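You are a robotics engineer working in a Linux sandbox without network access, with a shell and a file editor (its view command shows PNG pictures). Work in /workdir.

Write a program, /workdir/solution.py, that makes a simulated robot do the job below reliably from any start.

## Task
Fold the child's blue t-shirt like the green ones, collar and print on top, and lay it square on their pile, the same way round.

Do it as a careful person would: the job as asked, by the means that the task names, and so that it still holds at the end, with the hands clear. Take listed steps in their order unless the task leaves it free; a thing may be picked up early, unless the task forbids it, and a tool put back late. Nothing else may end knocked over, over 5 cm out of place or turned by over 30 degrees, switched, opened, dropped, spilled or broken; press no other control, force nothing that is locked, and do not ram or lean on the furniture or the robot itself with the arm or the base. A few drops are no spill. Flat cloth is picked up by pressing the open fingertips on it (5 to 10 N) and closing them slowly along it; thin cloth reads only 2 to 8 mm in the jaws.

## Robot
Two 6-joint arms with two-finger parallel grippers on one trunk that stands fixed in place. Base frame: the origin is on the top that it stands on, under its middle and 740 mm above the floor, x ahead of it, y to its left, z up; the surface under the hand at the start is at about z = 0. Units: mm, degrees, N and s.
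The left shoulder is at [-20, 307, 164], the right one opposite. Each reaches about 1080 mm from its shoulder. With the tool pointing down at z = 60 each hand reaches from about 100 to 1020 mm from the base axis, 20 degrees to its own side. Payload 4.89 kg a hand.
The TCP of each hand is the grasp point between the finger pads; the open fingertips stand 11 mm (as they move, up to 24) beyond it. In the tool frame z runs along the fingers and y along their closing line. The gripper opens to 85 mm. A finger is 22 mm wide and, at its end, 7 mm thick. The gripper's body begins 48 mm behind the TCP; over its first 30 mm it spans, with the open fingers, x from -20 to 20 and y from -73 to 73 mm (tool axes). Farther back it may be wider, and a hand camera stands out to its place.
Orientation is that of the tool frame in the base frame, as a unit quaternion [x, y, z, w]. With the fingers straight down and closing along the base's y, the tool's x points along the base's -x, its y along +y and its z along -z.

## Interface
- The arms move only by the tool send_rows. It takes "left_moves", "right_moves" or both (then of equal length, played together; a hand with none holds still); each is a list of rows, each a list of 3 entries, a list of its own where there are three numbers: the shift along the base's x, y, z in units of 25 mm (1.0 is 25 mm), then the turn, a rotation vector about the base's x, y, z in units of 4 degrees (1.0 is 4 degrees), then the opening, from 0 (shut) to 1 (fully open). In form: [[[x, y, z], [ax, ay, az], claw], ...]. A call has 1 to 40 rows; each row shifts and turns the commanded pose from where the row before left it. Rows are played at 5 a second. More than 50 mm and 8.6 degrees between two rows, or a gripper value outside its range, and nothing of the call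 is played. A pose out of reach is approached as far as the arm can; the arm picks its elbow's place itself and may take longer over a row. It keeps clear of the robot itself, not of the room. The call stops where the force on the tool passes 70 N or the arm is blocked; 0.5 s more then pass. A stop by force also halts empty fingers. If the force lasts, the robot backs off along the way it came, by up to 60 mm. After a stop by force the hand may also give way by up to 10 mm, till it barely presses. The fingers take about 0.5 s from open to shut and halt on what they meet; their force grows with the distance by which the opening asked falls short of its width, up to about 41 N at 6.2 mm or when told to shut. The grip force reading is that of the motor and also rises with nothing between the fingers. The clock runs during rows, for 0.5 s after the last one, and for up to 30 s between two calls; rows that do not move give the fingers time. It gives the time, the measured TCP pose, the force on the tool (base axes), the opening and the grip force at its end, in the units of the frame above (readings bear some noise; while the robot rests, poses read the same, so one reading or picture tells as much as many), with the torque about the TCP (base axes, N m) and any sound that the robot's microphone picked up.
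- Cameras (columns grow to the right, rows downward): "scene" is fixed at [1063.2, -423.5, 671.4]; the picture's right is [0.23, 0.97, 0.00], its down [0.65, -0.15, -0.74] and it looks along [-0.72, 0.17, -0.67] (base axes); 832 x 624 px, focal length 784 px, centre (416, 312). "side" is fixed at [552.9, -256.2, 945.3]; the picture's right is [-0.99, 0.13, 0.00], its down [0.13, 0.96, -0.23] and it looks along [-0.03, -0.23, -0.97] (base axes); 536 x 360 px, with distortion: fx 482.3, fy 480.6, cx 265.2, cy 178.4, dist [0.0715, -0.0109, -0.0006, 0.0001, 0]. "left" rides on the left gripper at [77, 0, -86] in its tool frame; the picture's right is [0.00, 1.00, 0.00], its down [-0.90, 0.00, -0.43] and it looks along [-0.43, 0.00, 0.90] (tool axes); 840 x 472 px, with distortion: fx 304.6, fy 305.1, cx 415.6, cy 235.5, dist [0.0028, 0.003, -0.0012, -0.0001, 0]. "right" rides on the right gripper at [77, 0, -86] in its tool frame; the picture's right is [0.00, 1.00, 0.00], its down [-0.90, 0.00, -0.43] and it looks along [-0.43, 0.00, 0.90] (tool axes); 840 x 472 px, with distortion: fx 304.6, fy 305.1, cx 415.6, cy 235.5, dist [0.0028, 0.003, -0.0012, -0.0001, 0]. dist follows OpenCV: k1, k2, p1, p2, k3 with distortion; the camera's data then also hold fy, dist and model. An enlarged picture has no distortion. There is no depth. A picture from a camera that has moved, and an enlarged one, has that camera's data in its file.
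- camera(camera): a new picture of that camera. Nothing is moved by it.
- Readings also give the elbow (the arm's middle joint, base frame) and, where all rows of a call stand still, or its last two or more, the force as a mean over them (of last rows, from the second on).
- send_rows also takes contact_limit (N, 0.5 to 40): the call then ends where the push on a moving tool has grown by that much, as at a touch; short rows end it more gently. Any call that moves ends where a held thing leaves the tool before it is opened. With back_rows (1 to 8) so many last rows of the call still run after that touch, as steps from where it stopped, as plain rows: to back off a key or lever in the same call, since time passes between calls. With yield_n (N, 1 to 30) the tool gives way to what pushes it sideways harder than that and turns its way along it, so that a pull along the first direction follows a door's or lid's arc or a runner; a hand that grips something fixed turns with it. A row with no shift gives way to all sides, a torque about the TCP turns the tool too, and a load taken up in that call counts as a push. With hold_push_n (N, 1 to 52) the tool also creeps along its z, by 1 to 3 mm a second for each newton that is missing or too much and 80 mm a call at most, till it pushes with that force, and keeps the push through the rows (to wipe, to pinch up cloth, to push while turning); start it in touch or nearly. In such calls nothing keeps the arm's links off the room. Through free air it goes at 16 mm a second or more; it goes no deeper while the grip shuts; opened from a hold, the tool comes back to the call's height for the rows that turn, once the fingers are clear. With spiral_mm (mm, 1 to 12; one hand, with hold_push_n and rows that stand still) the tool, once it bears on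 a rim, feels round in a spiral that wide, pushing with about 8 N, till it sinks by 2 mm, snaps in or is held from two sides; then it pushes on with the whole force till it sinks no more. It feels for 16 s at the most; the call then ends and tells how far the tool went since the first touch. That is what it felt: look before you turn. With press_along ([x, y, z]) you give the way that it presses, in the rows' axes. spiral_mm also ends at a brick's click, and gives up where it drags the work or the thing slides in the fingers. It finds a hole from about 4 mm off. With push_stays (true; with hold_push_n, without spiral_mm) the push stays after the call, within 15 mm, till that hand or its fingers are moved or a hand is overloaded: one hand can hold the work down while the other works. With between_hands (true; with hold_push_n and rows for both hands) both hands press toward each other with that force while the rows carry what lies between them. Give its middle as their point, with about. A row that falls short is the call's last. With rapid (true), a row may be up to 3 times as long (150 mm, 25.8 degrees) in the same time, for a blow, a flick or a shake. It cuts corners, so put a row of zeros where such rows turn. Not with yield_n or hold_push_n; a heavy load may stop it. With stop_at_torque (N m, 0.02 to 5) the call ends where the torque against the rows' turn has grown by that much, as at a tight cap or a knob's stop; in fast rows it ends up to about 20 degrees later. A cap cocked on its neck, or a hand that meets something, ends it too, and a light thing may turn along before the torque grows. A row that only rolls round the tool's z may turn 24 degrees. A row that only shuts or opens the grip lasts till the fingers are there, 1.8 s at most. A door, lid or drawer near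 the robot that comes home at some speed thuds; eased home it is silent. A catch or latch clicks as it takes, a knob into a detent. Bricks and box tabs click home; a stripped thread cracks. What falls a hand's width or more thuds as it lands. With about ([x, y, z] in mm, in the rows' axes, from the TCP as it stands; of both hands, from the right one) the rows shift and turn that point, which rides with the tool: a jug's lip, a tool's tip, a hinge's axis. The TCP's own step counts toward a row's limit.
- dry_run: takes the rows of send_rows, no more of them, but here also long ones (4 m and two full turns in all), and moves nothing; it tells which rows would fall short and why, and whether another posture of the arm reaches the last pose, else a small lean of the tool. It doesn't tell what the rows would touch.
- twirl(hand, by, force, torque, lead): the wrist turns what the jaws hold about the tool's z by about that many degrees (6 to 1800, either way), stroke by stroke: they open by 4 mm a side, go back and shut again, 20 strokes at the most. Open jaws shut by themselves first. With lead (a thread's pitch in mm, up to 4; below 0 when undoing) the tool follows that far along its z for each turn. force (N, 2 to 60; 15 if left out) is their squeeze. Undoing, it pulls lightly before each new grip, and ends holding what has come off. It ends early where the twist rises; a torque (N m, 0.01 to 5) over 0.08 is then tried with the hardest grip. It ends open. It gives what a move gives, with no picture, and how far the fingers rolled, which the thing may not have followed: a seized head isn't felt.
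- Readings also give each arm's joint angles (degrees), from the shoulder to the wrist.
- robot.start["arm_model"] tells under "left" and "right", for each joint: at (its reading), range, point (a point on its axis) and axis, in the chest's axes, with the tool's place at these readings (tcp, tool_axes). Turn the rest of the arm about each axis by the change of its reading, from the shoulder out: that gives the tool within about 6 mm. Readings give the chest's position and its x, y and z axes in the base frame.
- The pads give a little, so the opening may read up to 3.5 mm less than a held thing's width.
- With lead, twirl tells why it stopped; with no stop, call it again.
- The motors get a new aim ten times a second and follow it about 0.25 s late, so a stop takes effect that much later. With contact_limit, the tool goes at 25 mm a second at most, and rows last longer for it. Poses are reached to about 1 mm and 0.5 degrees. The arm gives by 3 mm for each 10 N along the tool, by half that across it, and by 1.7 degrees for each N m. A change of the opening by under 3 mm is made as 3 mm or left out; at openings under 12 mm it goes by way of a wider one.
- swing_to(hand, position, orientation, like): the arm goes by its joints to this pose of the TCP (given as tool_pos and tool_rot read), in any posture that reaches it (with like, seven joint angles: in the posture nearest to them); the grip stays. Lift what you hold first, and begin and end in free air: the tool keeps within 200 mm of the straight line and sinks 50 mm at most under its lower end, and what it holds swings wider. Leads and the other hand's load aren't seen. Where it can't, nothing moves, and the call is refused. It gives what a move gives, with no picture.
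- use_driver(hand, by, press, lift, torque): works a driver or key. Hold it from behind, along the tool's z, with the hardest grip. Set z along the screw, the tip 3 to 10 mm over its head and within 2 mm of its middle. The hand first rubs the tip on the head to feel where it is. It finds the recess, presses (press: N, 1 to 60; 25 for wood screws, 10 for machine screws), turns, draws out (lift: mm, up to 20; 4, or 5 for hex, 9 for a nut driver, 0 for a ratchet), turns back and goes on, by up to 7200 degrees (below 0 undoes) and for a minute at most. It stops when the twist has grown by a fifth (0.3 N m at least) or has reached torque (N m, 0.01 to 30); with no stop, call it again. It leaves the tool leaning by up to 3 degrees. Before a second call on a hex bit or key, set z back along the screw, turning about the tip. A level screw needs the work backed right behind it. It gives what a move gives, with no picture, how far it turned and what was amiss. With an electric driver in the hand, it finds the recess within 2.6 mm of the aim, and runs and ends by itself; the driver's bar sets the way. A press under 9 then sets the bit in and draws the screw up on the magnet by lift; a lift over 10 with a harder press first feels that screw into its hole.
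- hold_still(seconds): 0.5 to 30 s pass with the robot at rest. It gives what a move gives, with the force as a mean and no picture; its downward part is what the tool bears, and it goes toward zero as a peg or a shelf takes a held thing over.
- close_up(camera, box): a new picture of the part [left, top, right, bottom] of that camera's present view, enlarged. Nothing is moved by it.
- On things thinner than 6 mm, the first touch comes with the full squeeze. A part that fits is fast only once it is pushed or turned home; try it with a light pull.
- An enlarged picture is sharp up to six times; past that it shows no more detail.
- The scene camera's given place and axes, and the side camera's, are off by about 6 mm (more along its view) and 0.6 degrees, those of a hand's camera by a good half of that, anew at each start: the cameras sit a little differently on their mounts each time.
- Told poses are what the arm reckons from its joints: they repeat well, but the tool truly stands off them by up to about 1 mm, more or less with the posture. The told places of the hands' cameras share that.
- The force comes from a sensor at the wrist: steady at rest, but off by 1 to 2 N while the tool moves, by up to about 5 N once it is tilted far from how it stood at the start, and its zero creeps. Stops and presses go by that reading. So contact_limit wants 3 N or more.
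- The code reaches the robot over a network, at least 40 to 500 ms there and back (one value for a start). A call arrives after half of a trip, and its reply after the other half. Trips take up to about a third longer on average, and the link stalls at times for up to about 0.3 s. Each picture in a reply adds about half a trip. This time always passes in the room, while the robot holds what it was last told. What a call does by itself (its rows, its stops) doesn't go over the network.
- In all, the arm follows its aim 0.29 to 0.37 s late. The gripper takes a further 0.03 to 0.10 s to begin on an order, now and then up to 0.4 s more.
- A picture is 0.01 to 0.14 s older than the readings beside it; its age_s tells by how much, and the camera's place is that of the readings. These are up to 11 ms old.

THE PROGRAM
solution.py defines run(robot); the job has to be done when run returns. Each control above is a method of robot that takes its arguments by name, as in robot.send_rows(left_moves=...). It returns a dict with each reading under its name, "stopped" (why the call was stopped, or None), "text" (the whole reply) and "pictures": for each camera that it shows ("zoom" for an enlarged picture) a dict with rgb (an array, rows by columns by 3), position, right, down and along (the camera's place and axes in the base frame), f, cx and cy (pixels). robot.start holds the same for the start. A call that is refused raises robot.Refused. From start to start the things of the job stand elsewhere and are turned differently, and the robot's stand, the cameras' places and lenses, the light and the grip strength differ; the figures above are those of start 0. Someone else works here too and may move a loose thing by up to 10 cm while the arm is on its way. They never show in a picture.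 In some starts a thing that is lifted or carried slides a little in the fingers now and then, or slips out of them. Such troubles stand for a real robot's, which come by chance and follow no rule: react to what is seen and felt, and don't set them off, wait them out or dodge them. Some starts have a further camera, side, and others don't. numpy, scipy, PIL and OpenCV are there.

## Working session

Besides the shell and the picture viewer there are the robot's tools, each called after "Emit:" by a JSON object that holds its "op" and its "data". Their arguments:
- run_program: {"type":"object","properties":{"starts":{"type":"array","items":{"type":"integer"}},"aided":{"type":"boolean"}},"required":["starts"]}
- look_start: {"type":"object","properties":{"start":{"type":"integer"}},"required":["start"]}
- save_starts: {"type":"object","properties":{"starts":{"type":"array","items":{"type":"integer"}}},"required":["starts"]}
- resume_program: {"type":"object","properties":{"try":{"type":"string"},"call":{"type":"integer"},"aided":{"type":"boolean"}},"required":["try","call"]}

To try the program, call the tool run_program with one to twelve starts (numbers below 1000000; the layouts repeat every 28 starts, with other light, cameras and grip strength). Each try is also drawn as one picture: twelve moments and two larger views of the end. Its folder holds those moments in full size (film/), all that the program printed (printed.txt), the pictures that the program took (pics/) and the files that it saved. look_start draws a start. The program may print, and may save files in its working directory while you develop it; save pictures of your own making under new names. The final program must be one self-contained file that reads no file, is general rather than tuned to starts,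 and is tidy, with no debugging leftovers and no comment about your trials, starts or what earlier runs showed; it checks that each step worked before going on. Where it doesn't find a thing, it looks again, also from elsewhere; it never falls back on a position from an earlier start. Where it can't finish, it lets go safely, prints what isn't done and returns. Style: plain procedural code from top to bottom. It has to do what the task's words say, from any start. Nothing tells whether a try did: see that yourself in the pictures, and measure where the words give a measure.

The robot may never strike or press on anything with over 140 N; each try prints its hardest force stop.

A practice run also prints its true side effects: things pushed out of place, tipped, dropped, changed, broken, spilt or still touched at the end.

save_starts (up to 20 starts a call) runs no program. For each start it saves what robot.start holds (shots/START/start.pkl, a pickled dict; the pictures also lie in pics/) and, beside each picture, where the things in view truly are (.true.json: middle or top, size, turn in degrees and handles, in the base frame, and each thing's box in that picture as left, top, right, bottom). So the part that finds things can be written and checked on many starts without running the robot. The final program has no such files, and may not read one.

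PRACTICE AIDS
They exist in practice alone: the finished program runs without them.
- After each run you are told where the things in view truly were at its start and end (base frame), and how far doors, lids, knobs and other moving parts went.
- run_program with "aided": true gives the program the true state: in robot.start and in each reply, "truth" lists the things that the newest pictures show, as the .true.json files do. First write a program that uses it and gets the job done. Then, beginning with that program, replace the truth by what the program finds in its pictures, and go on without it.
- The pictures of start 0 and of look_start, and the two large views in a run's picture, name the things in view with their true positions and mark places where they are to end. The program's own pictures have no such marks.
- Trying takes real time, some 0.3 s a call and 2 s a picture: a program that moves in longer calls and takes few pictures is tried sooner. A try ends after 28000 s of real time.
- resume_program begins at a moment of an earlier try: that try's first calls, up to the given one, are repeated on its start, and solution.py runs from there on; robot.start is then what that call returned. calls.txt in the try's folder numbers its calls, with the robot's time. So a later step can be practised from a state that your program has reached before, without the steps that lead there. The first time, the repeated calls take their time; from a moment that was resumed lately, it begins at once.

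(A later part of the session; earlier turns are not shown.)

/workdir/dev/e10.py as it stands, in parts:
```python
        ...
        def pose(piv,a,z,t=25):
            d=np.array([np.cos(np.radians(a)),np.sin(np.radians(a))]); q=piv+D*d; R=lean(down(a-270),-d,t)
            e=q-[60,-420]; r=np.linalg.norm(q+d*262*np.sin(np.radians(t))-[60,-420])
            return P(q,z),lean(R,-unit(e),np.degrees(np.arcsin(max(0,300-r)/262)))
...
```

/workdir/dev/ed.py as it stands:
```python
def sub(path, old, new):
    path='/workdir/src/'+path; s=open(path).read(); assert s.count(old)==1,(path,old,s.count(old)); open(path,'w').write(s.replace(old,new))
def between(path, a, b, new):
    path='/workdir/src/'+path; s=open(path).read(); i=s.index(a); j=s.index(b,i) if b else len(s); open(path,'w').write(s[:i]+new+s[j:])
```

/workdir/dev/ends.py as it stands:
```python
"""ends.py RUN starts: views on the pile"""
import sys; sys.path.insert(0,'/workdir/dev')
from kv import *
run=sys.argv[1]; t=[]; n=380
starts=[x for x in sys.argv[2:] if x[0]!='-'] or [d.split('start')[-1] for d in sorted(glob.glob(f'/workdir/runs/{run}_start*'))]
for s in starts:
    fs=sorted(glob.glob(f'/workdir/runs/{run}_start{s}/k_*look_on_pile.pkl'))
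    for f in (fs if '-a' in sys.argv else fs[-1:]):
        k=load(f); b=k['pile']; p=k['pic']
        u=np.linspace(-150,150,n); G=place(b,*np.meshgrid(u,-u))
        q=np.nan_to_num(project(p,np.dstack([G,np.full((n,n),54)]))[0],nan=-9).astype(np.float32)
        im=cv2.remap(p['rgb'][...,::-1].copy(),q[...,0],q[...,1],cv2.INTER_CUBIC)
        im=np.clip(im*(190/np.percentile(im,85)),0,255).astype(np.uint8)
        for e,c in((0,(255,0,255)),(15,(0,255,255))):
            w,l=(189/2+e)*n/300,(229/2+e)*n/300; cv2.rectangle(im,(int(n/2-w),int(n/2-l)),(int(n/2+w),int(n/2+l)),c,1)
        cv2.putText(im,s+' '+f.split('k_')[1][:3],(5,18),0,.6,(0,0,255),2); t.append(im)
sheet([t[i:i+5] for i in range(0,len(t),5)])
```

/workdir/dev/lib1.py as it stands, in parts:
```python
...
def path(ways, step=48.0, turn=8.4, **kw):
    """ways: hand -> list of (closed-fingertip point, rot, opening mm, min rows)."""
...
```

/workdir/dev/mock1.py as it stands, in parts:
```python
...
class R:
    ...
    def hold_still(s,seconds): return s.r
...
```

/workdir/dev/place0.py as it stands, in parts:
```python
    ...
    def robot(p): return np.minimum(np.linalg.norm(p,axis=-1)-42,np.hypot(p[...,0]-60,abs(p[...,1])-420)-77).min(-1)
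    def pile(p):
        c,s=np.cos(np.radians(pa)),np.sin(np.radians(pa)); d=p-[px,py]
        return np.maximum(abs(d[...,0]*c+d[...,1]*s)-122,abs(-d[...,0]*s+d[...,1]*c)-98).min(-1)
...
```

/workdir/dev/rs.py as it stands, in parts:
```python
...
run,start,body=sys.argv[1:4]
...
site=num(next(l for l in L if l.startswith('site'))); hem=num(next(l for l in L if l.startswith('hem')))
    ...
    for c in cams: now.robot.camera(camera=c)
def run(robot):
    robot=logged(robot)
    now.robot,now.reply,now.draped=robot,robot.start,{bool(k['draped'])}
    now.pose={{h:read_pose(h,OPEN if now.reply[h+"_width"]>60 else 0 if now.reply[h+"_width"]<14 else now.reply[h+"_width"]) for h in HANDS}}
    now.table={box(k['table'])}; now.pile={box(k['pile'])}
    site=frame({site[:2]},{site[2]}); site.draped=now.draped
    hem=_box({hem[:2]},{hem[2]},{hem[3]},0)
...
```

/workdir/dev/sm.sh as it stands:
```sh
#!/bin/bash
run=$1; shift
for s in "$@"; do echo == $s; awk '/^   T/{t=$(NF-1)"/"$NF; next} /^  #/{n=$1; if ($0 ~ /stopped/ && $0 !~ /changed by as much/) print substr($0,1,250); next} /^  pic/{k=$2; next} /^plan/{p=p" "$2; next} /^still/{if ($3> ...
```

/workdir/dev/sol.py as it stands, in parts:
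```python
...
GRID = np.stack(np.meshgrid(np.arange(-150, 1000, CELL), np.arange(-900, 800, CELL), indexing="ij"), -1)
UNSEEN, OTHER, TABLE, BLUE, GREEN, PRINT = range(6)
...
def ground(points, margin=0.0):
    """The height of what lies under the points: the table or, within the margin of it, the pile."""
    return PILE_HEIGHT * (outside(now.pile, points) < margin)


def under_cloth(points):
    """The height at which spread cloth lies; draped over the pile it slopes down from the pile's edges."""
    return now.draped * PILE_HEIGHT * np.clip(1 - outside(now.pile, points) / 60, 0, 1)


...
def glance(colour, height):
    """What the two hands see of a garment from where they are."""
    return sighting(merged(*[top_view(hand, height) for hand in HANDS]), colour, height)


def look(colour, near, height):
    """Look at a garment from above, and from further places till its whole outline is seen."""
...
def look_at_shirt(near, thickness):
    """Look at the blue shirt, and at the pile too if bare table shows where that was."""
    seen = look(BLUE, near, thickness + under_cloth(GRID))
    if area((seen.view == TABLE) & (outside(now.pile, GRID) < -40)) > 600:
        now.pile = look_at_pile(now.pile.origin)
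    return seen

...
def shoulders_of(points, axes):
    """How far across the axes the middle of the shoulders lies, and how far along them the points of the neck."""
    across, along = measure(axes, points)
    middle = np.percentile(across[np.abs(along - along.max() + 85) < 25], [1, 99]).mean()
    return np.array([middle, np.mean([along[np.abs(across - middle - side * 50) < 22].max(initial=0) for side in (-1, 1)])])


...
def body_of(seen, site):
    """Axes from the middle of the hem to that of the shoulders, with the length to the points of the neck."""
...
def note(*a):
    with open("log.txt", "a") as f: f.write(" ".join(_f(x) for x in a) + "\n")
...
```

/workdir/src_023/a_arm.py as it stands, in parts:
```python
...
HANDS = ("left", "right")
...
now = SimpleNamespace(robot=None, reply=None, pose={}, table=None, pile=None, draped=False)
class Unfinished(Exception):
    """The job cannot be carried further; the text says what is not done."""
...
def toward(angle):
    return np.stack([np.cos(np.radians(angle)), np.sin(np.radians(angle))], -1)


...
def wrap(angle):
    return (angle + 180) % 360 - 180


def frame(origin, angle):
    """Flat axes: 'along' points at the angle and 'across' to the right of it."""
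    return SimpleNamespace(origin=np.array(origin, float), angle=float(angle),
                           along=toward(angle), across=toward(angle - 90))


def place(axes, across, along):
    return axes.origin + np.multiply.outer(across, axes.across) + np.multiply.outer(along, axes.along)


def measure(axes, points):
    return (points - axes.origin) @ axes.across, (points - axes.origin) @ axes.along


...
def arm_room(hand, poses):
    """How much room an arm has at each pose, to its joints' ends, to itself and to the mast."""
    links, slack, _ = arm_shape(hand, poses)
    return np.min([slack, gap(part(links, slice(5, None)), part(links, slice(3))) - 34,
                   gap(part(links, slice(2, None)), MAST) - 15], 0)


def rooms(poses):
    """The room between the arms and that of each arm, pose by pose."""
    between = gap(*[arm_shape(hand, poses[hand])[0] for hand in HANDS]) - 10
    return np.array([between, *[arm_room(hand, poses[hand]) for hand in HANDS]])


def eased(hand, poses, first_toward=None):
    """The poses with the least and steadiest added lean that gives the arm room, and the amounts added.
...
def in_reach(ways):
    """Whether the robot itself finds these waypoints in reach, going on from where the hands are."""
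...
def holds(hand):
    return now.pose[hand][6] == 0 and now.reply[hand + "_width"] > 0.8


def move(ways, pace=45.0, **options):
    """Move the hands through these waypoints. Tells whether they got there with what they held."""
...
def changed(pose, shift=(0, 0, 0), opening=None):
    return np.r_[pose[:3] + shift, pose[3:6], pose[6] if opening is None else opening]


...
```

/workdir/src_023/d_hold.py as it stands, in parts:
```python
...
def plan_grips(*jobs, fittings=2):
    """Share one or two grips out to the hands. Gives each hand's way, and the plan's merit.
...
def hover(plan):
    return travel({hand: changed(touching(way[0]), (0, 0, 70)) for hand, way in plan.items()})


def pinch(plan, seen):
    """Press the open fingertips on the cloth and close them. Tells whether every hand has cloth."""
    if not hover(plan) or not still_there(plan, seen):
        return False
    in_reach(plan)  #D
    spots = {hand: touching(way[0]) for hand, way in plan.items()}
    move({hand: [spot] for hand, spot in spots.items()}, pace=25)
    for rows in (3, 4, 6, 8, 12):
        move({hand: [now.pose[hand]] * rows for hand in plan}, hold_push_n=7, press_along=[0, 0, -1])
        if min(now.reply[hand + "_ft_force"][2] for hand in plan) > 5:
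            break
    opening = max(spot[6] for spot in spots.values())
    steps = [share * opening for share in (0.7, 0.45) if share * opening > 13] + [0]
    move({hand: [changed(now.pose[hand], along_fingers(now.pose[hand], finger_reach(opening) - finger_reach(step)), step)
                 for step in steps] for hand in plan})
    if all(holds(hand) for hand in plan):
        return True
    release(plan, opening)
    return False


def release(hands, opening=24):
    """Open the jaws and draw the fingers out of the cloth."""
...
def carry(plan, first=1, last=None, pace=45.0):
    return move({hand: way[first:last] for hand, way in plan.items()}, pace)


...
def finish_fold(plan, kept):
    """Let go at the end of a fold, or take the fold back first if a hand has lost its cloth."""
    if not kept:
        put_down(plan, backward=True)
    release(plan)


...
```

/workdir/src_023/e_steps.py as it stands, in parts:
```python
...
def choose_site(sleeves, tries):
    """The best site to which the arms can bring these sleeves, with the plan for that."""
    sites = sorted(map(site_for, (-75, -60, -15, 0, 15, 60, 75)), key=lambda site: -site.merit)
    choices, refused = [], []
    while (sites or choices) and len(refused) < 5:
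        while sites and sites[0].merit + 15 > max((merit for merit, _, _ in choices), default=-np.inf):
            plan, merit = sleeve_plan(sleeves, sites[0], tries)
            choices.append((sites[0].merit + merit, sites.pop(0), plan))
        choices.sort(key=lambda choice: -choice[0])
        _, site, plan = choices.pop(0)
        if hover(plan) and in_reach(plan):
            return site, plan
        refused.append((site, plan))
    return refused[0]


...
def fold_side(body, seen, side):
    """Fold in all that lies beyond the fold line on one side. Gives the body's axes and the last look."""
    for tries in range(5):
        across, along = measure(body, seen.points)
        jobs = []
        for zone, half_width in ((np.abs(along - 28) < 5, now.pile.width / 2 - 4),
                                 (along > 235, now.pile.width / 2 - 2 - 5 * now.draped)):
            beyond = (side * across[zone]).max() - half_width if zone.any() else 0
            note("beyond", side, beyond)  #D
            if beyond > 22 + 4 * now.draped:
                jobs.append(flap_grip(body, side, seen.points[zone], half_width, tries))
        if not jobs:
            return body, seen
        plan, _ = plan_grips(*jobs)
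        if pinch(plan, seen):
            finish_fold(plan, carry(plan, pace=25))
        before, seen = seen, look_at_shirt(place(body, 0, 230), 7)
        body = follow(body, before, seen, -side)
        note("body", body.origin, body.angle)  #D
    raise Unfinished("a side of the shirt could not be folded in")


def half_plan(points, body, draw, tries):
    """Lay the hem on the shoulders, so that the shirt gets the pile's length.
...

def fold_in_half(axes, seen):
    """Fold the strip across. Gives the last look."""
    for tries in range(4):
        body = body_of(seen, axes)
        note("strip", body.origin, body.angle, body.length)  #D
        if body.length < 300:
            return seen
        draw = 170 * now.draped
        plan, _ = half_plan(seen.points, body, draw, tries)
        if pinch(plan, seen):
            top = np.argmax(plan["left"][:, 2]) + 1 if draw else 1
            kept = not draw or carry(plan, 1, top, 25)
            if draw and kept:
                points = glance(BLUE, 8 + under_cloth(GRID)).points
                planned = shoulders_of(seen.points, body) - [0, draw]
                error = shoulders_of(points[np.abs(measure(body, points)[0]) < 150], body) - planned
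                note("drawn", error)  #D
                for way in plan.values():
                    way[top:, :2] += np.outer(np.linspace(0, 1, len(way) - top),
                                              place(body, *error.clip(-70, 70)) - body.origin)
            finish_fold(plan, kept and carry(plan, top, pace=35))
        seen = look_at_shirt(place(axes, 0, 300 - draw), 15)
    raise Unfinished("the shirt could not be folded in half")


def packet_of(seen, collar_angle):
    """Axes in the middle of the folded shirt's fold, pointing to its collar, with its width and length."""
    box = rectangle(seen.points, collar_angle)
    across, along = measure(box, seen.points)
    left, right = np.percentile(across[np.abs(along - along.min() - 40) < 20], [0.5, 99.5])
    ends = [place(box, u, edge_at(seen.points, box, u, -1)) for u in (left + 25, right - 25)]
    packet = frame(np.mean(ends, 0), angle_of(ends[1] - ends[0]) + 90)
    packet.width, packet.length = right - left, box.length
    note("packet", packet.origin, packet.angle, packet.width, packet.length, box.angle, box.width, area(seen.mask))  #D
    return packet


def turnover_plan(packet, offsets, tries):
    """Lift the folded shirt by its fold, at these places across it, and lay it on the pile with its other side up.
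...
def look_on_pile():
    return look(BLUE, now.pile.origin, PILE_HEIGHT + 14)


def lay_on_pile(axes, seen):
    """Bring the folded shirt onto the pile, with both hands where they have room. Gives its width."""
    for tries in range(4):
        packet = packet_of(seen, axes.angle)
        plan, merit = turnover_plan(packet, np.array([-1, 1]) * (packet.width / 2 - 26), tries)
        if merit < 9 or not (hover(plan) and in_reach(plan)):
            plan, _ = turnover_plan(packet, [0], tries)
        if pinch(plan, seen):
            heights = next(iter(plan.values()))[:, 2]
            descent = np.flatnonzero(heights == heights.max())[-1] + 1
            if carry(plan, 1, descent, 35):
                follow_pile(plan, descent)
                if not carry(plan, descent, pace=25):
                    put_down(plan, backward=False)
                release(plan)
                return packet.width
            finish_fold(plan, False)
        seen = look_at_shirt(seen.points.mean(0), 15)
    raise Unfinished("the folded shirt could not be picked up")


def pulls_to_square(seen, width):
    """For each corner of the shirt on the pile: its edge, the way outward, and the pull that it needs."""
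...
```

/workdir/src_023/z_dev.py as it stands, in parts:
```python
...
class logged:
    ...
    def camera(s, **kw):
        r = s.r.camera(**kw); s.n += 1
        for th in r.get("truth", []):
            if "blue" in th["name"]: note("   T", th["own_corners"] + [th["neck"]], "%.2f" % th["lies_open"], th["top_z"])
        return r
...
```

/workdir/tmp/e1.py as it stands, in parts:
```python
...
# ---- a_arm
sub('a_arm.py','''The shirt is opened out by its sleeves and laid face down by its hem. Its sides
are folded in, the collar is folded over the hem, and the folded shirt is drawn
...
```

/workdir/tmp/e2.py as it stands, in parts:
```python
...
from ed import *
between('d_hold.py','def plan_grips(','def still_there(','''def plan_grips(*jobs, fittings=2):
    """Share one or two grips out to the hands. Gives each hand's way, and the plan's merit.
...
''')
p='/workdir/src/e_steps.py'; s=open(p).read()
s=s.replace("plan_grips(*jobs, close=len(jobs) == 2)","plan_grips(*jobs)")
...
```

```bash
cd /workdir; export OMP_NUM_THREADS=1 OPENBLAS_NUM_THREADS=1; python - <<'E'
import sys; sys.path.insert(0,'dev')
from ed import *
sub('a_arm.py',"for hand in HANDS]) - 10\n","for hand in HANDS]) - 16\n")
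sub('d_hold.py','''def pinch(plan, seen):
    """Press the open fingertips on the cloth and close them. Tells whether every hand has cloth."""
''','''def within_reach(plan):
    return hover(plan) and in_reach(plan)


def pinch(plan, seen, thickness=0.0):
    """Press the open fingertips on the cloth and close them. Tells whether every hand has so much cloth."""
''')
sub('d_hold.py','''    if all(holds(hand) for hand in plan):
        return True
    release(plan, opening)''','''    if all(holds(hand) and now.reply[hand + "_width"] > thickness for hand in plan):
        return True
    release(plan, opening)''')
sub('e_steps.py',"        if hover(plan) and in_reach(plan):\n            return site","        if within_reach(plan):\n            return site")
sub('e_steps.py',"if merit < 9 or not (hover(plan) and in_reach(plan)):","if merit < 9 or not within_reach(plan):")
sub('e_steps.py','''        plan, _ = plan_grips(*jobs)
        if pinch(plan, seen):
            finish_fold(plan, carry(plan, pace=25))''','''        plan, _ = plan_grips(*jobs)
        if not within_reach(plan):
            plan, _ = plan_grips(jobs[0])
        if pinch(plan, seen):
            finish_fold(plan, carry(plan, pace=25))''')
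sub('e_steps.py','''[0], tries)
        if pinch(plan, seen):''','''[0], tries)
        if pinch(plan, seen, 2.6 * (tries < 3)):''')
between('e_steps.py','def fold_in_half','def packet_of','''def draw_off_pile(plan, body, aim):
    """Lift the hem till the shoulders have slid back to about the aim, and lay it where they then are."""
    top = np.argmax(plan["left"][:, 2]) + 1
    kept = carry(plan, 1, top, 25)
    for lifts in range(5):
        if not kept:
            return False
        points = glance(BLUE, 8 + under_cloth(GRID)).points
        error = shoulders_of(points[np.abs(measure(body, points)[0]) < 150], body) - aim
        note("drawn", error)  #D
        if error[1] < 55 or lifts == 4:
            break
        kept = move({hand: [changed(now.pose[hand], (0, 0, 25))] for hand in HANDS}, pace=12)
    for way in plan.values():
        way[top:, :2] += np.outer(np.linspace(0, 1, len(way) - top), place(body, *error.clip(-70, 140)) - body.origin)
        way[top:, 2] = np.maximum(way[top:, 2], ground(way[top:, :2], 25) + 20)
    return carry(plan, top, pace=35)


def fold_in_half(axes, seen):
    """Fold the strip across. Gives the last look."""
    for tries in range(4):
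        body = body_of(seen, axes)
        note("strip", body.origin, body.angle, body.length)  #D
        if body.length < 300:
            return seen
        draw = 170 * now.draped
        plan, _ = half_plan(seen.points, body, draw, tries)
        if pinch(plan, seen):
            aim = shoulders_of(seen.points, body) - [0, draw]
            finish_fold(plan, draw_off_pile(plan, body, aim) if draw else carry(plan, pace=35))
        seen = look_at_shirt(place(axes, 0, 300 - draw), 15)
    raise Unfinished("the shirt could not be folded in half")


''')
E
python dev/build.py /workdir/dev/sol.py
(python dev/mock2.py 0 1 2 3 4 5 6 7 8 9 10 11 12 13 > tmp/mk1.txt 2>&1 &  python dev/mock2.py 14 15 16 17 18 19 20 21 22 23 24 25 26 27 > tmp/mk2.txt 2>&1; wait); cat tmp/mk1.txt tmp/mk2.txt | cut -c1-230
```

```text
/workdir/dev/sol.py 1263 lines
0 st 8 site ((284 212) -75 0 175) T160 cpu47 pics29 op [0, 19, 17, 18, 16, 68, 84, 91] tr [-6, 13, 21, 31, 17, 19, 99, 99] plans [15, 14, 14, 9, -455, 17, 18, 18] hands [2, 1, 1, 1] op1 [('r', 0, 10), ('l', 8, 10)]
1 st 8 site ((140 -15) 0.0 0 175) T176 cpu38 pics29 op [4, 20, 40, 42, 25, 12, 52, 0] tr [-9, 44, 36, 45, 25, 25, 68, 6] plans [15, 16, 16, 15, -399, 13, 16, -6] hands [2, 1, 1, 1] op1 [('l', 11, 10), ('r', 35, 10)]
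2 st 8 site ((217 -139) 60 0 175) T175 cpu11 pics29 op [10, 11, 12, 12, 8, 13, 68, 11] tr [19, 51, 26, 99, 17, 5, 15, 32] plans [14, 5, 12, 13, -199, 13, 17, 8] hands [2, 1, 1, 1] op1 [('l', 0, 10), ('r', 0, 10)]
3 st 8 site ((140 -15) 0.0 0 175) T173 cpu42 pics29 op [10, 20, 40, 42, 25, 61, 59, -6] tr [4, 44, 36, 45, 25, 25, 81, -8] plans [15, 16, 16, 15, -94, 17, 17, 12] hands [2, 1, 1, 1] op1 [('l', 39, 10), ('r', 0, 10)]
4 st 8 site ((284 212) -75 0 175) T175 cpu37 pics29 op [0, 19, 17, 18, 16, 26, 12, 12] tr [21, 11, 21, 30, 17, 18, 25, 14] plans [15, 14, 14, 9, -452, 15, 8, 8] hands [2, 1, 1, 1] op1 [('r', 0, 10), ('l', 0, 10)]
5 st 8 site ((100 35) 0.0 1 175) T168 cpu10 pics32 op [44, 14, 13, 14, 14, 14, 99, 99] tr [45, 77, 52, 16, 25, 25, 14, 45] plans [17, 14, 13, 15, 14, 14, 18, 18] hands [2, 2, 1, 1] op1 [('l', 0, 10), ('r', 0, 10)]
6 st 8 site ((100 -20) 0.0 1 175) T167 cpu9 pics32 op [20, 14, 27, 17, 17, 16, 33, 99] tr [45, 71, 27, 37, 27, 27, 16, 41] plans [15, 14, 16, 14, 14, 15, 16, 18] hands [2, 2, 1, 1] op1 [('l', 0, 10), ('r', 0, 10)]
7 st 8 site ((284 212) -75 0 175) T161 cpu67 pics29 op [4, 19, 17, 18, 16, 87, 97, 99] tr [-1, 6, 21, 30, 17, 19, 99, 99] plans [15, 14, 14, 9, -415, 18, 18, 18] hands [2, 1, 1, 1] op1 [('l', 15, 10), ('r', 5, 10)]
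8 st 8 site ((140 -15) 0.0 0 175) T167 cpu26 pics29 op [17, 20, 40, 42, 25, 22, 29, 14] tr [6, 44, 36, 45, 25, 25, 47, 32] plans [15, 16, 16, 15, -227, 15, 15, 4] hands [2, 1, 1, 1] op1 [('l', 14, 10), ('r', 16, 10)]
9 st 8 site ((100 -25) 0.0 1 175) T166 cpu7 pics32 op [45, 11, 22, 13, 15, 13, 89, 99] tr [17, 73, 27, 32, 25, 25, 17, 17] plans [16, 14, 15, 13, 14, 14, 18, 18] hands [2, 2, 1, 1] op1 [('l', 0, 10), ('r', 0, 10)]
10 st 8 site ((140 -15) 0.0 0 175) T175 cpu19 pics29 op [8, 20, 40, 42, 25, 17, 21, 13] tr [-2, 44, 36, 45, 25, 25, 40, 47] plans [15, 16, 16, 15, -379, 12, 15, 13] hands [2, 1, 1, 1] op1 [('l', 24, 10), ('r', 0, 10)]
11 st 8 site ((140 -15) 0.0 0 175) T180 cpu23 pics29 op [11, 20, 40, 42, 25, 12, 16, 16] tr [1, 44, 36, 45, 25, 25, 35, 19] plans [15, 16, 16, 15, -92, 1, 14, 14] hands [2, 1, 1, 1] op1 [('l', 28, 10), ('r', 0, 10)]
12 st 8 site ((100 0.0) 0.0 1 175) T170 cpu9 pics32 op [39, 23, 27, 28, 27, 15, 19, 67] tr [42, 62, 30, 31, 27, 27, 16, 36] plans [15, 15, 15, 15, 15, 15, 15, 18] hands [2, 2, 1, 1] op1 [('l', 0, 10), ('r', 0, 10)]
13 st 8 site ((140 -15) 0.0 0 175) T181 cpu33 pics29 op [12, 20, 40, 42, 25, 29, 17, 17] tr [9, 44, 36, 45, 25, 25, 33, 17] plans [15, 16, 16, 15, -427, 15, 15, 15] hands [2, 1, 1, 1] op1 [('l', 44, 10), ('r', 0, 10)]
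14 st 8 site ((274 212) -75 0 175) T162 cpu60 pics29 op [5, 11, 12, 15, 16, 82, 99, 99] tr [-1, 6, 13, 26, 17, 19, 99, 99] plans [15, 13, 14, 9, -798, 18, 18, 18] hands [2, 1, 1, 1] op1 [('l', 21, 10), ('r', 2, 10)]
15 st 8 site ((95 -50) 0.0 1 130) T170 cpu16 pics31 op [1, 11, 15, 13, 15, 40, 33, 50] tr [73, 77, 42, 32, 28, 23, 86, 39] plans [14, 14, 10, 6, -23, 16, 16, 18] hands [2, 1, 1, 1] op1 [('l', 0, 10), ('r', 0, 10)]
16 st 8 site ((155 -150) 0.0 0 175) T172 cpu35 pics29 op [16, 19, 13, 11, 18, 83, 21, 86] tr [18, 76, 20, 8, 18, 23, 63, 35] plans [14, 13, 8, 10, -63, 18, 15, 18] hands [2, 1, 1, 1] op1 [('l', 24, 10), ('r', 0, 10)]
17 st 8 site ((284 212) -75 0 175) T159 cpu44 pics29 op [0, 19, 17, 18, 16, 56, 78, 38] tr [20, 14, 21, 30, 17, 18, 99, 66] plans [15, 14, 14, 9, -298, 16, 17, 15] hands [2, 1, 1, 1] op1 [('r', 0, 10), ('l', 0, 10)]
18 st 8 site ((100 0.0) 0.0 1 175) T170 cpu9 pics31 op [20, 23, 28, 29, 27, 33, 99, 99] tr [19, 62, 30, 31, 27, 27, 19, 19] plans [15, 15, 15, 15, 8, 15, 18, 18] hands [2, 1, 1, 1] op1 [('l', 3, 10), ('r', 0, 10)]
19 st 8 site ((140 -15) 0.0 0 175) T179 cpu10 pics29 op [16, 20, 40, 42, 25, 14, 12, 12] tr [0, 44, 36, 45, 25, 25, 26, 14] plans [15, 16, 16, 15, -269, 8, 10, 10] hands [2, 1, 1, 1] op1 [('l', 0, 10), ('r', 0, 10)]
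20 st 8 site ((100 0.0) 0.0 1 175) T170 cpu10 pics31 op [27, 23, 26, 27, 27, 33, 95, 99] tr [23, 62, 30, 31, 27, 27, 23, 23] plans [15, 15, 15, 15, 7, 15, 18, 18] hands [2, 1, 1, 1] op1 [('l', 0, 10), ('r', 0, 10)]
21 st 8 site ((100 -25) 0.0 1 160) T169 cpu10 pics32 op [19, 11, 23, 13, 15, 18, 14, 55] tr [67, 73, 21, 33, 25, 25, 21, 36] plans [0, 14, 15, 13, 14, 14, 14, 18] hands [2, 2, 1, 1] op1 [('l', 4, 10), ('r', 0, 10)]
22 st 8 site ((100 0.0) 0.0 1 175) T169 cpu9 pics32 op [32, 23, 25, 26, 27, 12, 99, 99] tr [16, 62, 30, 31, 27, 27, 12, 16] plans [15, 15, 15, 15, 15, 14, 18, 18] hands [2, 2, 1, 1] op1 [('l', 0, 10), ('r', 0, 10)]
23 st 8 site ((95 -50) 0.0 1 175) T173 cpu17 pics32 op [13, 11, 15, 13, 15, 9, 99, 99] tr [48, 85, 42, 31, 28, 23, 15, 48] plans [14, 14, 14, 10, 6, 9, 18, 18] hands [2, 2, 1, 1] op1 [('l', 0, 10), ('r', 0, 10)]
24 st 8 site ((140 -15) 0.0 0 175) T178 cpu24 pics29 op [12, 20, 40, 42, 25, 14, 19, 19] tr [3, 44, 36, 45, 25, 25, 32, 21] plans [15, 16, 16, 15, -68, 14, 14, 14] hands [2, 1, 1, 1] op1 [('l', 32, 10), ('r', 0, 10)]
25 st 8 site ((100 -55) 0.0 1 175) T174 cpu14 pics32 op [13, 12, 13, 12, 7, 16, 83, 99] tr [28, 85, 14, 30, 25, 25, 20, 41] plans [14, 14, 14, 9, 8, 14, 18, 18] hands [2, 2, 1, 1] op1 [('l', 0, 10), ('r', 4, 10)]
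26 st 8 site ((140 -15) 0.0 0 175) T186 cpu29 pics29 op [6, 20, 40, 42, 25, 46, -3, -3] tr [-8, 44, 36, 45, 25, 25, -4, -5] plans [15, 16, 16, 15, -55, 16, 11, 11] hands [2, 1, 1, 1] op1 [('l', 10, 10), ('r', 14, 10)]
27 st 8 site ((100 -15) 0.0 1 175) T167 cpu10 pics32 op [59, 12, 32, 14, 19, 18, 99, 99] tr [44, 69, 27, 14, 25, 25, 20, 44] plans [17, 14, 15, 14, 15, 15, 18, 18] hands [2, 2, 1, 1] op1 [('l', 0, 10), ('r', 0, 10)]
```

```bash
cd /workdir; export OMP_NUM_THREADS=1 OPENBLAS_NUM_THREADS=1; python - <<'E'
s=open('dev/rs.py').read()
s=s.replace("def run(robot):\n    robot=logged(robot)","whole=run\ndef run(robot):\n    if robot.start['time']<20: return whole(robot)\n    robot=logged(robot)")
open('dev/rs.py','w').write(s)
E
cat > exp/curl.py <<'E'
seen=look_at_shirt(np.array([360.,130]),15)
packet=packet_of(seen,site.angle)
plan,_=turnover_plan(packet,[0],0)
if pinch(plan,seen):
    carry(plan,1,7,35)
    base=now.pose["right"].copy()
    def shot(tag):
        note(tag); robot.hold_still(seconds=0.6); robot.close_up(camera="scene",box=[330,130,730,430]); robot.camera(camera="right")
    shot("lean0")
    for lean in (-20,-40,-60,0,25,0,-40):
        p=base.copy(); p[4:6]=lean*packet.along
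        move({"right":[p]}); shot("lean%d"%lean)
    way=plan["right"]
    goal=frame(now.pile.origin,now.pile.angle+180)
    n=len(way)
    for i in range(7,n):
        share=min((i-6)/15,1)
        way[i,4:6]=-(40+10*max(i-22,0)/(n-23))*toward(packet.angle+share*wrap(goal.angle-packet.angle))
    note("room",arm_room("right",way[7:]))
    way[7:]=eased("right",way[7:])[0]; note("leans",way[7:,4:6])
    carry(plan,7,22,35); shot("over")
    carry(plan,22,None,25); release(plan)
    seen=look_on_pile(); pulls_to_square(seen,186)
E
python dev/rs.py 023 1010 exp/curl.py
```

```text
(no output)
```

Emit:
{"op": "resume_program", "data": {"try": "023_start1010", "call": 87, "aided": true}}

```text
start 1010: the program ran to its end; ended at 254 s after 53 calls; force stops 0; side effects: none; picture: runs/024_start1010/film.png
truly, at the start (base frame, mm): blue t-shirt middle [356.0, 7.0, 21.0], its own corners (two of the hem, then the upper outer ends) [[320.0, -14.0, 3.0], [325.0, -38.0, 2.0], [428.0, -57.0, 1.0], [219.0, 4.0, 2.0]], the middle of its top edge [324.0, 44.0, 1.0], 28% lying open
truly, at the end (base frame, mm): blue t-shirt middle [116.0, -205.0, 66.0], its own corners (two of the hem, then the upper outer ends) [[13.0, -197.0, 43.0], [94.0, -179.0, 43.0], [75.0, -171.0, 95.0], [120.0, -152.0, 49.0]], the middle of its top edge [59.0, -133.0, 48.0], 20% lying open; folded green t-shirt middle [119.0, -208.0, 31.0], turned 55.0 degrees; folded green t-shirt middle [103.0, -209.0, 10.0], turned 52.0 degrees
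```

Emit:
{"op": "run_program", "data": {"starts": [1064,1065,1067,1079,1080,1090], "aided": true}}

```text
start 1064: the program ran to its end; ended at 268 s after 102 calls; force stops 0; side effects: none; picture: runs/025_start1064/film.png
truly, at the start (base frame, mm): blue t-shirt middle [636.0, -438.0, 21.0], its own corners (two of the hem, then the upper outer ends) [[596.0, -450.0, 3.0], [595.0, -474.0, 2.0], [690.0, -519.0, 1.0], [502.0, -408.0, 2.0]], the middle of its top edge [614.0, -395.0, 1.0], 28% lying open; folded green t-shirt middle [406.0, -599.0, 31.0], turned 66.0 degrees; folded green t-shirt middle [394.0, -600.0, 10.0], turned 64.0 degrees
truly, at the end (base frame, mm): blue t-shirt middle [411.0, -610.0, 57.0], its own corners (two of the hem, then the upper outer ends) [[303.0, -626.0, 51.0], [339.0, -570.0, 45.0], [354.0, -643.0, 69.0], [395.0, -550.0, 51.0]], the middle of its top edge [305.0, -557.0, 43.0], 27% lying open; folded green t-shirt middle [406.0, -599.0, 31.0], turned 66.0 degrees; folded green t-shirt middle [394.0, -600.0, 10.0], turned 64.0 degrees

start 1065: the program ran to its end; ended at 287 s after 108 calls; force stops 0; side effects: none; picture: runs/025_start1065/film.png
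truly, at the start (base frame, mm): blue t-shirt middle [541.0, -264.0, 21.0], its own corners (two of the hem, then the upper outer ends) [[501.0, -276.0, 3.0], [501.0, -301.0, 2.0], [597.0, -342.0, 1.0], [406.0, -237.0, 2.0]], the middle of its top edge [517.0, -220.0, 1.0], 29% lying open; folded green t-shirt middle [302.0, -490.0, 31.0], turned 20.0 degrees; folded green t-shirt middle [293.0, -487.0, 10.0], turned 17.0 degrees
truly, at the end (base frame, mm): blue t-shirt middle [306.0, -502.0, 61.0], its own corners (two of the hem, then the upper outer ends) [[244.0, -433.0, 50.0], [314.0, -414.0, 44.0], [258.0, -491.0, 74.0], [333.0, -479.0, 60.0]], the middle of its top edge [279.0, -415.0, 43.0], 24% lying open; folded green t-shirt middle [302.0, -490.0, 31.0], turned 20.0 degrees; folded green t-shirt middle [293.0, -487.0, 10.0], turned 17.0 degrees

start 1067: the program ran to its end; ended at 283 s after 114 calls; force stops 0; side effects: none; picture: runs/025_start1067/film.png
truly, at the start (base frame, mm): blue t-shirt middle [595.0, -360.0, 21.0], its own corners (two of the hem, then the upper outer ends) [[565.0, -389.0, 3.0], [575.0, -411.0, 2.0], [680.0, -408.0, 1.0], [462.0, -394.0, 2.0]], the middle of its top edge [555.0, -332.0, 1.0], 28% lying open; folded green t-shirt middle [364.0, -450.0, 31.0], turned 55.0 degrees; folded green t-shirt middle [348.0, -450.0, 10.0], turned 53.0 degrees
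truly, at the end (base frame, mm): blue t-shirt middle [367.0, -454.0, 57.0], its own corners (two of the hem, then the upper outer ends) [[263.0, -450.0, 45.0], [312.0, -381.0, 47.0], [316.0, -470.0, 64.0], [386.0, -415.0, 50.0]], the middle of its top edge [290.0, -373.0, 48.0], 26% lying open; folded green t-shirt middle [364.0, -449.0, 31.0], turned 55.0 degrees; folded green t-shirt middle [348.0, -450.0, 10.0], turned 53.0 degrees

start 1079: the program ran to its end; ended at 284 s after 134 calls; force stops 0; side effects: none; picture: runs/025_start1079/film.png
truly, at the start (base frame, mm): blue t-shirt middle [218.0, 187.0, 21.0], its own corners (two of the hem, then the upper outer ends) [[236.0, 150.0, 3.0], [261.0, 153.0, 2.0], [287.0, 254.0, 1.0], [212.0, 50.0, 2.0]], the middle of its top edge [179.0, 157.0, 1.0], 29% lying open; folded green t-shirt middle [366.0, -16.0, 31.0], turned 162.0 degrees; folded green t-shirt middle [365.0, -24.0, 10.0], turned 159.0 degrees
truly, at the end (base frame, mm): blue t-shirt middle [366.0, -24.0, 61.0], its own corners (two of the hem, then the upper outer ends) [[392.0, -66.0, 51.0], [299.0, -34.0, 43.0], [391.0, -79.0, 80.0], [343.0, -80.0, 54.0]], the middle of its top edge [356.0, -119.0, 43.0], 26% lying open

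start 1080: the program ran to its end; ended at 304 s after 141 calls; force stops 0; side effects: none; picture: runs/025_start1080/film.png
truly, at the start (base frame, mm): blue t-shirt middle [264.0, 314.0, 21.0], its own corners (two of the hem, then the upper outer ends) [[306.0, 313.0, 3.0], [314.0, 336.0, 2.0], [237.0, 406.0, 1.0], [383.0, 244.0, 2.0]], the middle of its top edge [273.0, 265.0, 1.0], 28% lying open; folded green t-shirt middle [517.0, 275.0, 31.0], turned 166.0 degrees; folded green t-shirt middle [517.0, 265.0, 10.0], turned 164.0 degrees
truly, at the end (base frame, mm): blue t-shirt middle [528.0, 284.0, 58.0], its own corners (two of the hem, then the upper outer ends) [[562.0, 215.0, 43.0], [500.0, 221.0, 46.0], [571.0, 235.0, 74.0], [506.0, 300.0, 50.0]], the middle of its top edge [504.0, 169.0, 52.0], 29% lying open; folded green t-shirt middle [517.0, 274.0, 31.0], turned 166.0 degrees; folded green t-shirt middle [517.0, 265.0, 10.0], turned 164.0 degrees

start 1090: the program ran to its end; ended at 284 s after 104 calls; force stops 0; side effects: none; picture: runs/025_start1090/film.png
truly, at the start (base frame, mm): blue t-shirt middle [590.0, -221.0, 21.0], its own corners (two of the hem, then the upper outer ends) [[550.0, -232.0, 3.0], [548.0, -256.0, 2.0], [643.0, -301.0, 1.0], [456.0, -189.0, 2.0]], the middle of its top edge [567.0, -177.0, 1.0], 28% lying open; folded green t-shirt middle [347.0, -446.0, 31.0], turned 55.0 degrees; folded green t-shirt middle [331.0, -447.0, 10.0], turned 52.0 degrees
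truly, at the end (base frame, mm): blue t-shirt middle [353.0, -455.0, 57.0], its own corners (two of the hem, then the upper outer ends) [[270.0, -439.0, 57.0], [307.0, -363.0, 53.0], [300.0, -458.0, 83.0], [352.0, -427.0, 52.0]], the middle of its top edge [270.0, -417.0, 43.0], 26% lying open; folded green t-shirt middle [347.0, -446.0, 31.0], turned 55.0 degrees; folded green t-shirt middle [331.0, -447.0, 10.0], turned 52.0 degrees
```

```bash
ls -ld --time-style=full-iso /workdir/runs/02[4-9]*
```

```text
drwxr-xr-x 4 agent agent 4096 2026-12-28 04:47:34.195815479 +0000 /workdir/runs/024_start1010
drwxr-xr-x 4 agent agent 4096 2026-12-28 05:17:58.243733563 +0000 /workdir/runs/025_start1064
drwxr-xr-x 4 agent agent 4096 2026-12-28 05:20:12.667727526 +0000 /workdir/runs/025_start1065
drwxr-xr-x 4 agent agent 4096 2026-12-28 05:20:24.467726996 +0000 /workdir/runs/025_start1067
drwxr-xr-x 4 agent agent 4096 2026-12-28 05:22:13.803722086 +0000 /workdir/runs/025_start1079
drwxr-xr-x 4 agent agent 4096 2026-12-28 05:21:38.731723661 +0000 /workdir/runs/025_start1080
drwxr-xr-x 4 agent agent 4096 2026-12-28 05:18:42.279731585 +0000 /workdir/runs/025_start1090
```

```bash
cd /workdir; export OMP_NUM_THREADS=1 OPENBLAS_NUM_THREADS=1; python dev/ends.py 025 -a; cat runs/025_*/printed.txt; bash dev/sm.sh 025 1064 1065 1067 1079 1080 1090
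```

```text
== 1064
table (-14 163) 45 2112 822   [k3 #4 0.28/67 ]
pile (405 -599) 156 187 227   [k4 #7 0.28/67 ]
site (274 212) -75 62 False 175   [k5 #11 0.28/67 plans -171 -45 -171 -1.6 -2.7 10 10]
hem (337 60) -80 294 1.0 -15   [k8 #25 0.63/34 ]
hem (267 218) -73 310 1.0 -7.0   [k11 #38 0.96/27 plans 15]
spread (267 218) -72 425 (394 395) -243 238 141220   [k11 #38 0.96/27 ]
beyond -1 69   [k11 #38 0.96/27 ]
beyond -1 152   [k11 #38 0.96/27 ]
body (278 217) -73   [k14 #51 0.72/27 plans 15]
beyond -1 -9.0   [k14 #51 0.72/27 ]
beyond -1 -5.0   [k14 #51 0.72/27 ]
beyond 1 63   [k14 #51 0.72/27 ]
beyond 1 146   [k14 #51 0.72/27 ]
body (268 215) -73   [k17 #64 0.52/31 plans 15]
beyond 1 5.8   [k17 #64 0.52/31 ]
beyond 1 -1.7   [k17 #64 0.52/31 ]
strip (259 226) -72 430   [k17 #64 0.52/31 ]
strip (320 29) -72 212   [k20 #75 0.27/40 plans 9.4]
packet (317 34) -71 179 220 -72 183 37264   [k20 #75 0.27/40 ]
pile now ((403 -601) 156 188 224)   [k23 #84 0.10/309 plans -434 18]
pulls (11 1.5 7.8 10) 7.7   [k24 #89 0.27/81 ]
pulls (6.7 0.0 6.7 11) 2.5   [k26 #100 0.27/80 plans 4.5]
beyond the pile (-8.2 2.9 4.6 -0.3) 36988 995   [k26 #100 0.27/80 ]
== 1065
table (-87 230) 46 1914 834   [k3 #4 0.29/67 ]
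pile (303 -491) 110 186 224   [k4 #7 0.29/67 ]
site (163 -71) 15 79 False 175   [k5 #11 0.29/67 plans -5.3 1.1 2.5 1.8]
hem (338 -3.7) 11 293 1.0 -9.1   [k9 #27 0.61/33 ]
hem (162 -74) 16 299 1.0 -6.2   [k13 #42 0.94/24 plans 15]
spread (162 -74) 17 415 (386 384) -234 239 135656   [k13 #42 0.94/24 ]
beyond -1 67   [k13 #42 0.94/24 ]
beyond -1 143   [k13 #42 0.94/24 ]
body (156 -69) 17   [k16 #56 0.73/27 plans 15]
beyond -1 -3.3   [k16 #56 0.73/27 ]
beyond -1 -5.0   [k16 #56 0.73/27 ]
beyond 1 63   [k16 #56 0.73/27 ]
beyond 1 148   [k16 #56 0.73/27 ]
body (158 -80) 18   [k19 #69 0.50/28 plans 15]
beyond 1 -7.5   [k19 #69 0.50/28 ]
beyond 1 -6.0   [k19 #69 0.50/28 ]
strip (151 -81) 18 424   [k19 #69 0.50/28 ]
strip (347 -15) 18 208   [k22 #80 0.25/45 plans 15]
packet (342 -17) 19 171 219 17 174 35140   [k22 #80 0.25/45 ]
pile now ((304 -492) 109 187 210)   [k25 #89 0.11/307 plans -383 15]
pulls (6.6 1.7 6.2 16) -1.4   [k26 #94 0.23/92 ]
pulls (6.5 7.9 3.4 0.0) 1.3   [k28 #106 0.24/94 plans 17]
beyond the pile (-3.2 -10 -1.0 -3.6) 33108 880   [k28 #106 0.24/94 ]
== 1067
table (-46 199) 45 2016 828   [k3 #4 0.28/67 ]
pile (364 -452) 146 186 225   [k4 #7 0.28/67 ]
pile (364 -453) 146 186 223   [k6 #11 0.28/67 ]
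site (284 212) -75 63 False 175   [k6 #13 0.28/67 plans -18 -18 -18 -7.2 -25 5.7 -29]
pile (364 -453) 146 185 224   [k10 #29 0.63/34 ]
hem (348 51) -75 281 1.0 -12   [k10 #29 0.63/34 ]
pile (364 -453) 146 186 224   [k14 #44 0.94/20 plans 15]
hem (276 214) -73 296 1.0 -2.3   [k14 #44 0.94/20 ]
spread (276 214) -74 417 (384 388) -233 243 135348   [k14 #44 0.94/20 ]
beyond -1 64   [k14 #44 0.94/20 ]
beyond -1 142   [k14 #44 0.94/20 ]
pile (365 -453) 146 185 225   [k18 #59 0.73/37 plans 15]
body (283 215) -74   [k18 #59 0.73/37 ]
beyond -1 -4.7   [k18 #59 0.73/37 ]
beyond -1 -4.4   [k18 #59 0.73/37 ]
beyond 1 61   [k18 #59 0.73/37 ]
beyond 1 155   [k18 #59 0.73/37 ]
pile (364 -453) 146 185 224   [k22 #74 0.52/37 plans 15]
body (272 215) -73   [k22 #74 0.52/37 ]
beyond 1 0.4   [k22 #74 0.52/37 ]
beyond 1 -2.1   [k22 #74 0.52/37 ]
strip (265 217) -73 417   [k22 #74 0.52/37 ]
pile (364 -454) 145 186 223   [k26 #87 0.26/40 plans 9.0]
strip (329 18) -73 198   [k26 #87 0.26/40 ]
packet (327 25) -72 179 209 -74 182 34968   [k26 #87 0.26/40 ]
pile now ((371 -457) 144 188 197)   [k29 #95 0.11/297 plans -109 17]
pulls (7.2 0.0 11 22) 7.1   [k30 #100 0.25/85 ]
pulls (10 0.0 10 0.2) 8.8   [k32 #112 0.26/91 plans 17]
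beyond the pile (-1.9 3.2 5.5 -12) 36192 349   [k32 #112 0.26/91 ]
== 1079
table (-143 -382) 46 684 1620   [k3 #4 0.29/67 ]
pile (365 -11) -108 188 226   [k4 #7 0.29/67 ]
site (95 -45) 0.0 20 True 145   [k5 #11 0.29/67 plans 15]
hem (237 -16) -4.2 271 0.9 -1.4   [k9 #27 0.57/56 ]
hem (100 -34) -2.7 302 1.0 -7.7   [k13 #44 0.88/50 plans 15]
spread (100 -34) -1.4 426 (392 394) -227 229 126584   [k13 #44 0.88/50 ]
beyond -1 67   [k13 #44 0.88/50 ]
beyond -1 140   [k13 #44 0.88/50 ]
body (101 -32) -1.5   [k17 #59 0.71/66 plans 15]
beyond -1 8.8   [k17 #59 0.71/66 ]
beyond -1 15   [k17 #59 0.71/66 ]
beyond 1 58   [k17 #59 0.71/66 ]
beyond 1 141   [k17 #59 0.71/66 ]
body (103 -36) -1.0   [k20 #72 0.51/72 plans 13]
beyond 1 1.3   [k20 #72 0.51/72 ]
beyond 1 -1.4   [k20 #72 0.51/72 ]
strip (101 -31) -0.4 411   [k20 #72 0.51/72 ]
drawn (13 136)   [k24 #82 0.43/272 plans 15]
drawn (14 102)   [k26 #85 0.40/296 ]
drawn (16 74)   [k28 #88 0.36/321 ]
drawn (16 37)   [k30 #91 0.32/346 ]
strip (148 -24) -7.5 213   [k31 #96 0.26/85 ]
packet (146 -23) -3.4 185 203 -6.0 197 35476   [k31 #96 0.26/85 ]
pile now ((365 -8.2) -104 187 204)   [k34 #104 0.13/285 plans -8.0 17]
pulls (26 24 23 4.0) 22   [k35 #109 0.24/99 ]
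pulls (11 6.5 17 14) 11   [k37 #121 0.25/95 plans 18]
pulls (12 12 7.9 3.4) 7.9   [k39 #132 0.26/93 plans 15]
beyond the pile (2.3 -7.2 11 -5.3) 36968 449   [k39 #132 0.26/93 ]
== 1080
table (-181 -417) 0.0 1800 1884   [k3 #4 0.28/67 ]
pile (517 273) -104 190 228   [k4 #7 0.28/67 ]
site (160 -145) 0.0 70 False 175   [k5 #11 0.28/67 plans 2.3 2.2 2.3 2.3 2.3 0.5]
hem (330 -115) -5.1 293 1.0 -12   [k9 #27 0.64/27 ]
hem (158 -142) -0.9 309 1.0 -9.0   [k13 #42 0.97/23 plans 15]
spread (158 -142) 0.9 421 (390 393) -244 244 142504   [k13 #42 0.97/23 ]
beyond -1 69   [k13 #42 0.97/23 ]
beyond -1 151   [k13 #42 0.97/23 ]
body (153 -133) 0.5   [k16 #55 0.74/22 plans 14]
beyond -1 -8.4   [k16 #55 0.74/22 ]
beyond -1 -3.2   [k16 #55 0.74/22 ]
beyond 1 61   [k16 #55 0.74/22 ]
beyond 1 153   [k16 #55 0.74/22 ]
dry left hand would fall short: row 1 (row 1: the arm would meet the other arm; short by 62.0 mm and 0.0 degrees; another posture of the arm reaches t   [k16 #57 0.74/22 plans 8.5]
right hand would fall short: row 1 (row 1: the arm would meet the other arm; short by 60.0 mm and 0.0 degrees; no clear posture reaches the    [k16 #57 0.74/22 ]
body (151 -144) 1.3   [k18 #69 0.62/37 plans 7.7]
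beyond 1 -7.8   [k18 #69 0.62/37 ]
beyond 1 137   [k18 #69 0.62/37 ]
body (150 -144) 1.1   [k20 #81 0.52/34 plans 18]
beyond 1 -8.0   [k20 #81 0.52/34 ]
beyond 1 -1.3   [k20 #81 0.52/34 ]
strip (143 -147) 2.1 423   [k20 #81 0.52/34 ]
strip (342 -143) 2.9 219   [k23 #93 0.28/38 plans 10]
packet (337 -139) 2.5 190 228 0.0 196 39936   [k23 #93 0.28/38 ]
pile now ((515 278) -103 189 217)   [k26 #101 0.11/318 plans -76 18]
pulls (0.0 10 0.0 8.9) 0.0   [k27 #106 0.27/97 ]
pulls (2.9 7.4 2.9 14) 2.9   [k29 #117 0.27/88 plans 4.5]
pulls (5.1 17 5.1 1.1) 5.1   [k31 #128 0.28/91 plans 15]
pulls (4.6 2.5 4.6 14) 4.6   [k33 #139 0.29/87 plans 18]
beyond the pile (3.8 10 8.1 -1.1) 40260 1026   [k33 #139 0.29/87 ]
== 1090
table (-84 233) 45 1914 822   [k3 #4 0.28/67 ]
pile (348 -441) 145 188 226   [k4 #7 0.28/67 ]
site (135 -20) 0.0 87 False 175   [k5 #11 0.28/67 plans 3.0 3.0 3.4]
hem (326 8.0) -6.0 288 1.0 -7.4   [k9 #27 0.62/31 ]
hem (132 -19) 0.4 312 1.0 -5.3   [k12 #40 0.95/18 plans 15]
spread (132 -19) 0.8 422 (389 395) -241 241 139708   [k12 #40 0.95/18 ]
beyond -1 69   [k12 #40 0.95/18 ]
beyond -1 149   [k12 #40 0.95/18 ]
body (131 -10) -0.2   [k15 #53 0.78/27 plans 16]
beyond -1 5.6   [k15 #53 0.78/27 ]
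beyond -1 9.0   [k15 #53 0.78/27 ]
beyond 1 66   [k15 #53 0.78/27 ]
beyond 1 149   [k15 #53 0.78/27 ]
body (130 -19) 0.9   [k18 #66 0.54/32 plans 16]
beyond 1 -11   [k18 #66 0.54/32 ]
beyond 1 -11   [k18 #66 0.54/32 ]
strip (120 -12) 1.3 430   [k18 #66 0.54/32 ]
strip (333 -8.2) 1.6 207   [k21 #77 0.27/43 plans 15]
packet (328 -8.4) 3.6 179 218 2.0 181 36848   [k21 #77 0.27/43 ]
pile now ((343 -445) 145 191 224)   [k24 #86 0.11/305 plans -48 17]
pulls (1.5 0.5 4.2 12) 1.5   [k25 #91 0.25/90 ]
pulls (2.5 0.0 4.6 2.5) 2.5   [k27 #102 0.26/89 plans 17]
beyond the pile (-5.3 -1.6 3.0 -2.0) 36344 384   [k27 #102 0.26/89 ]
```

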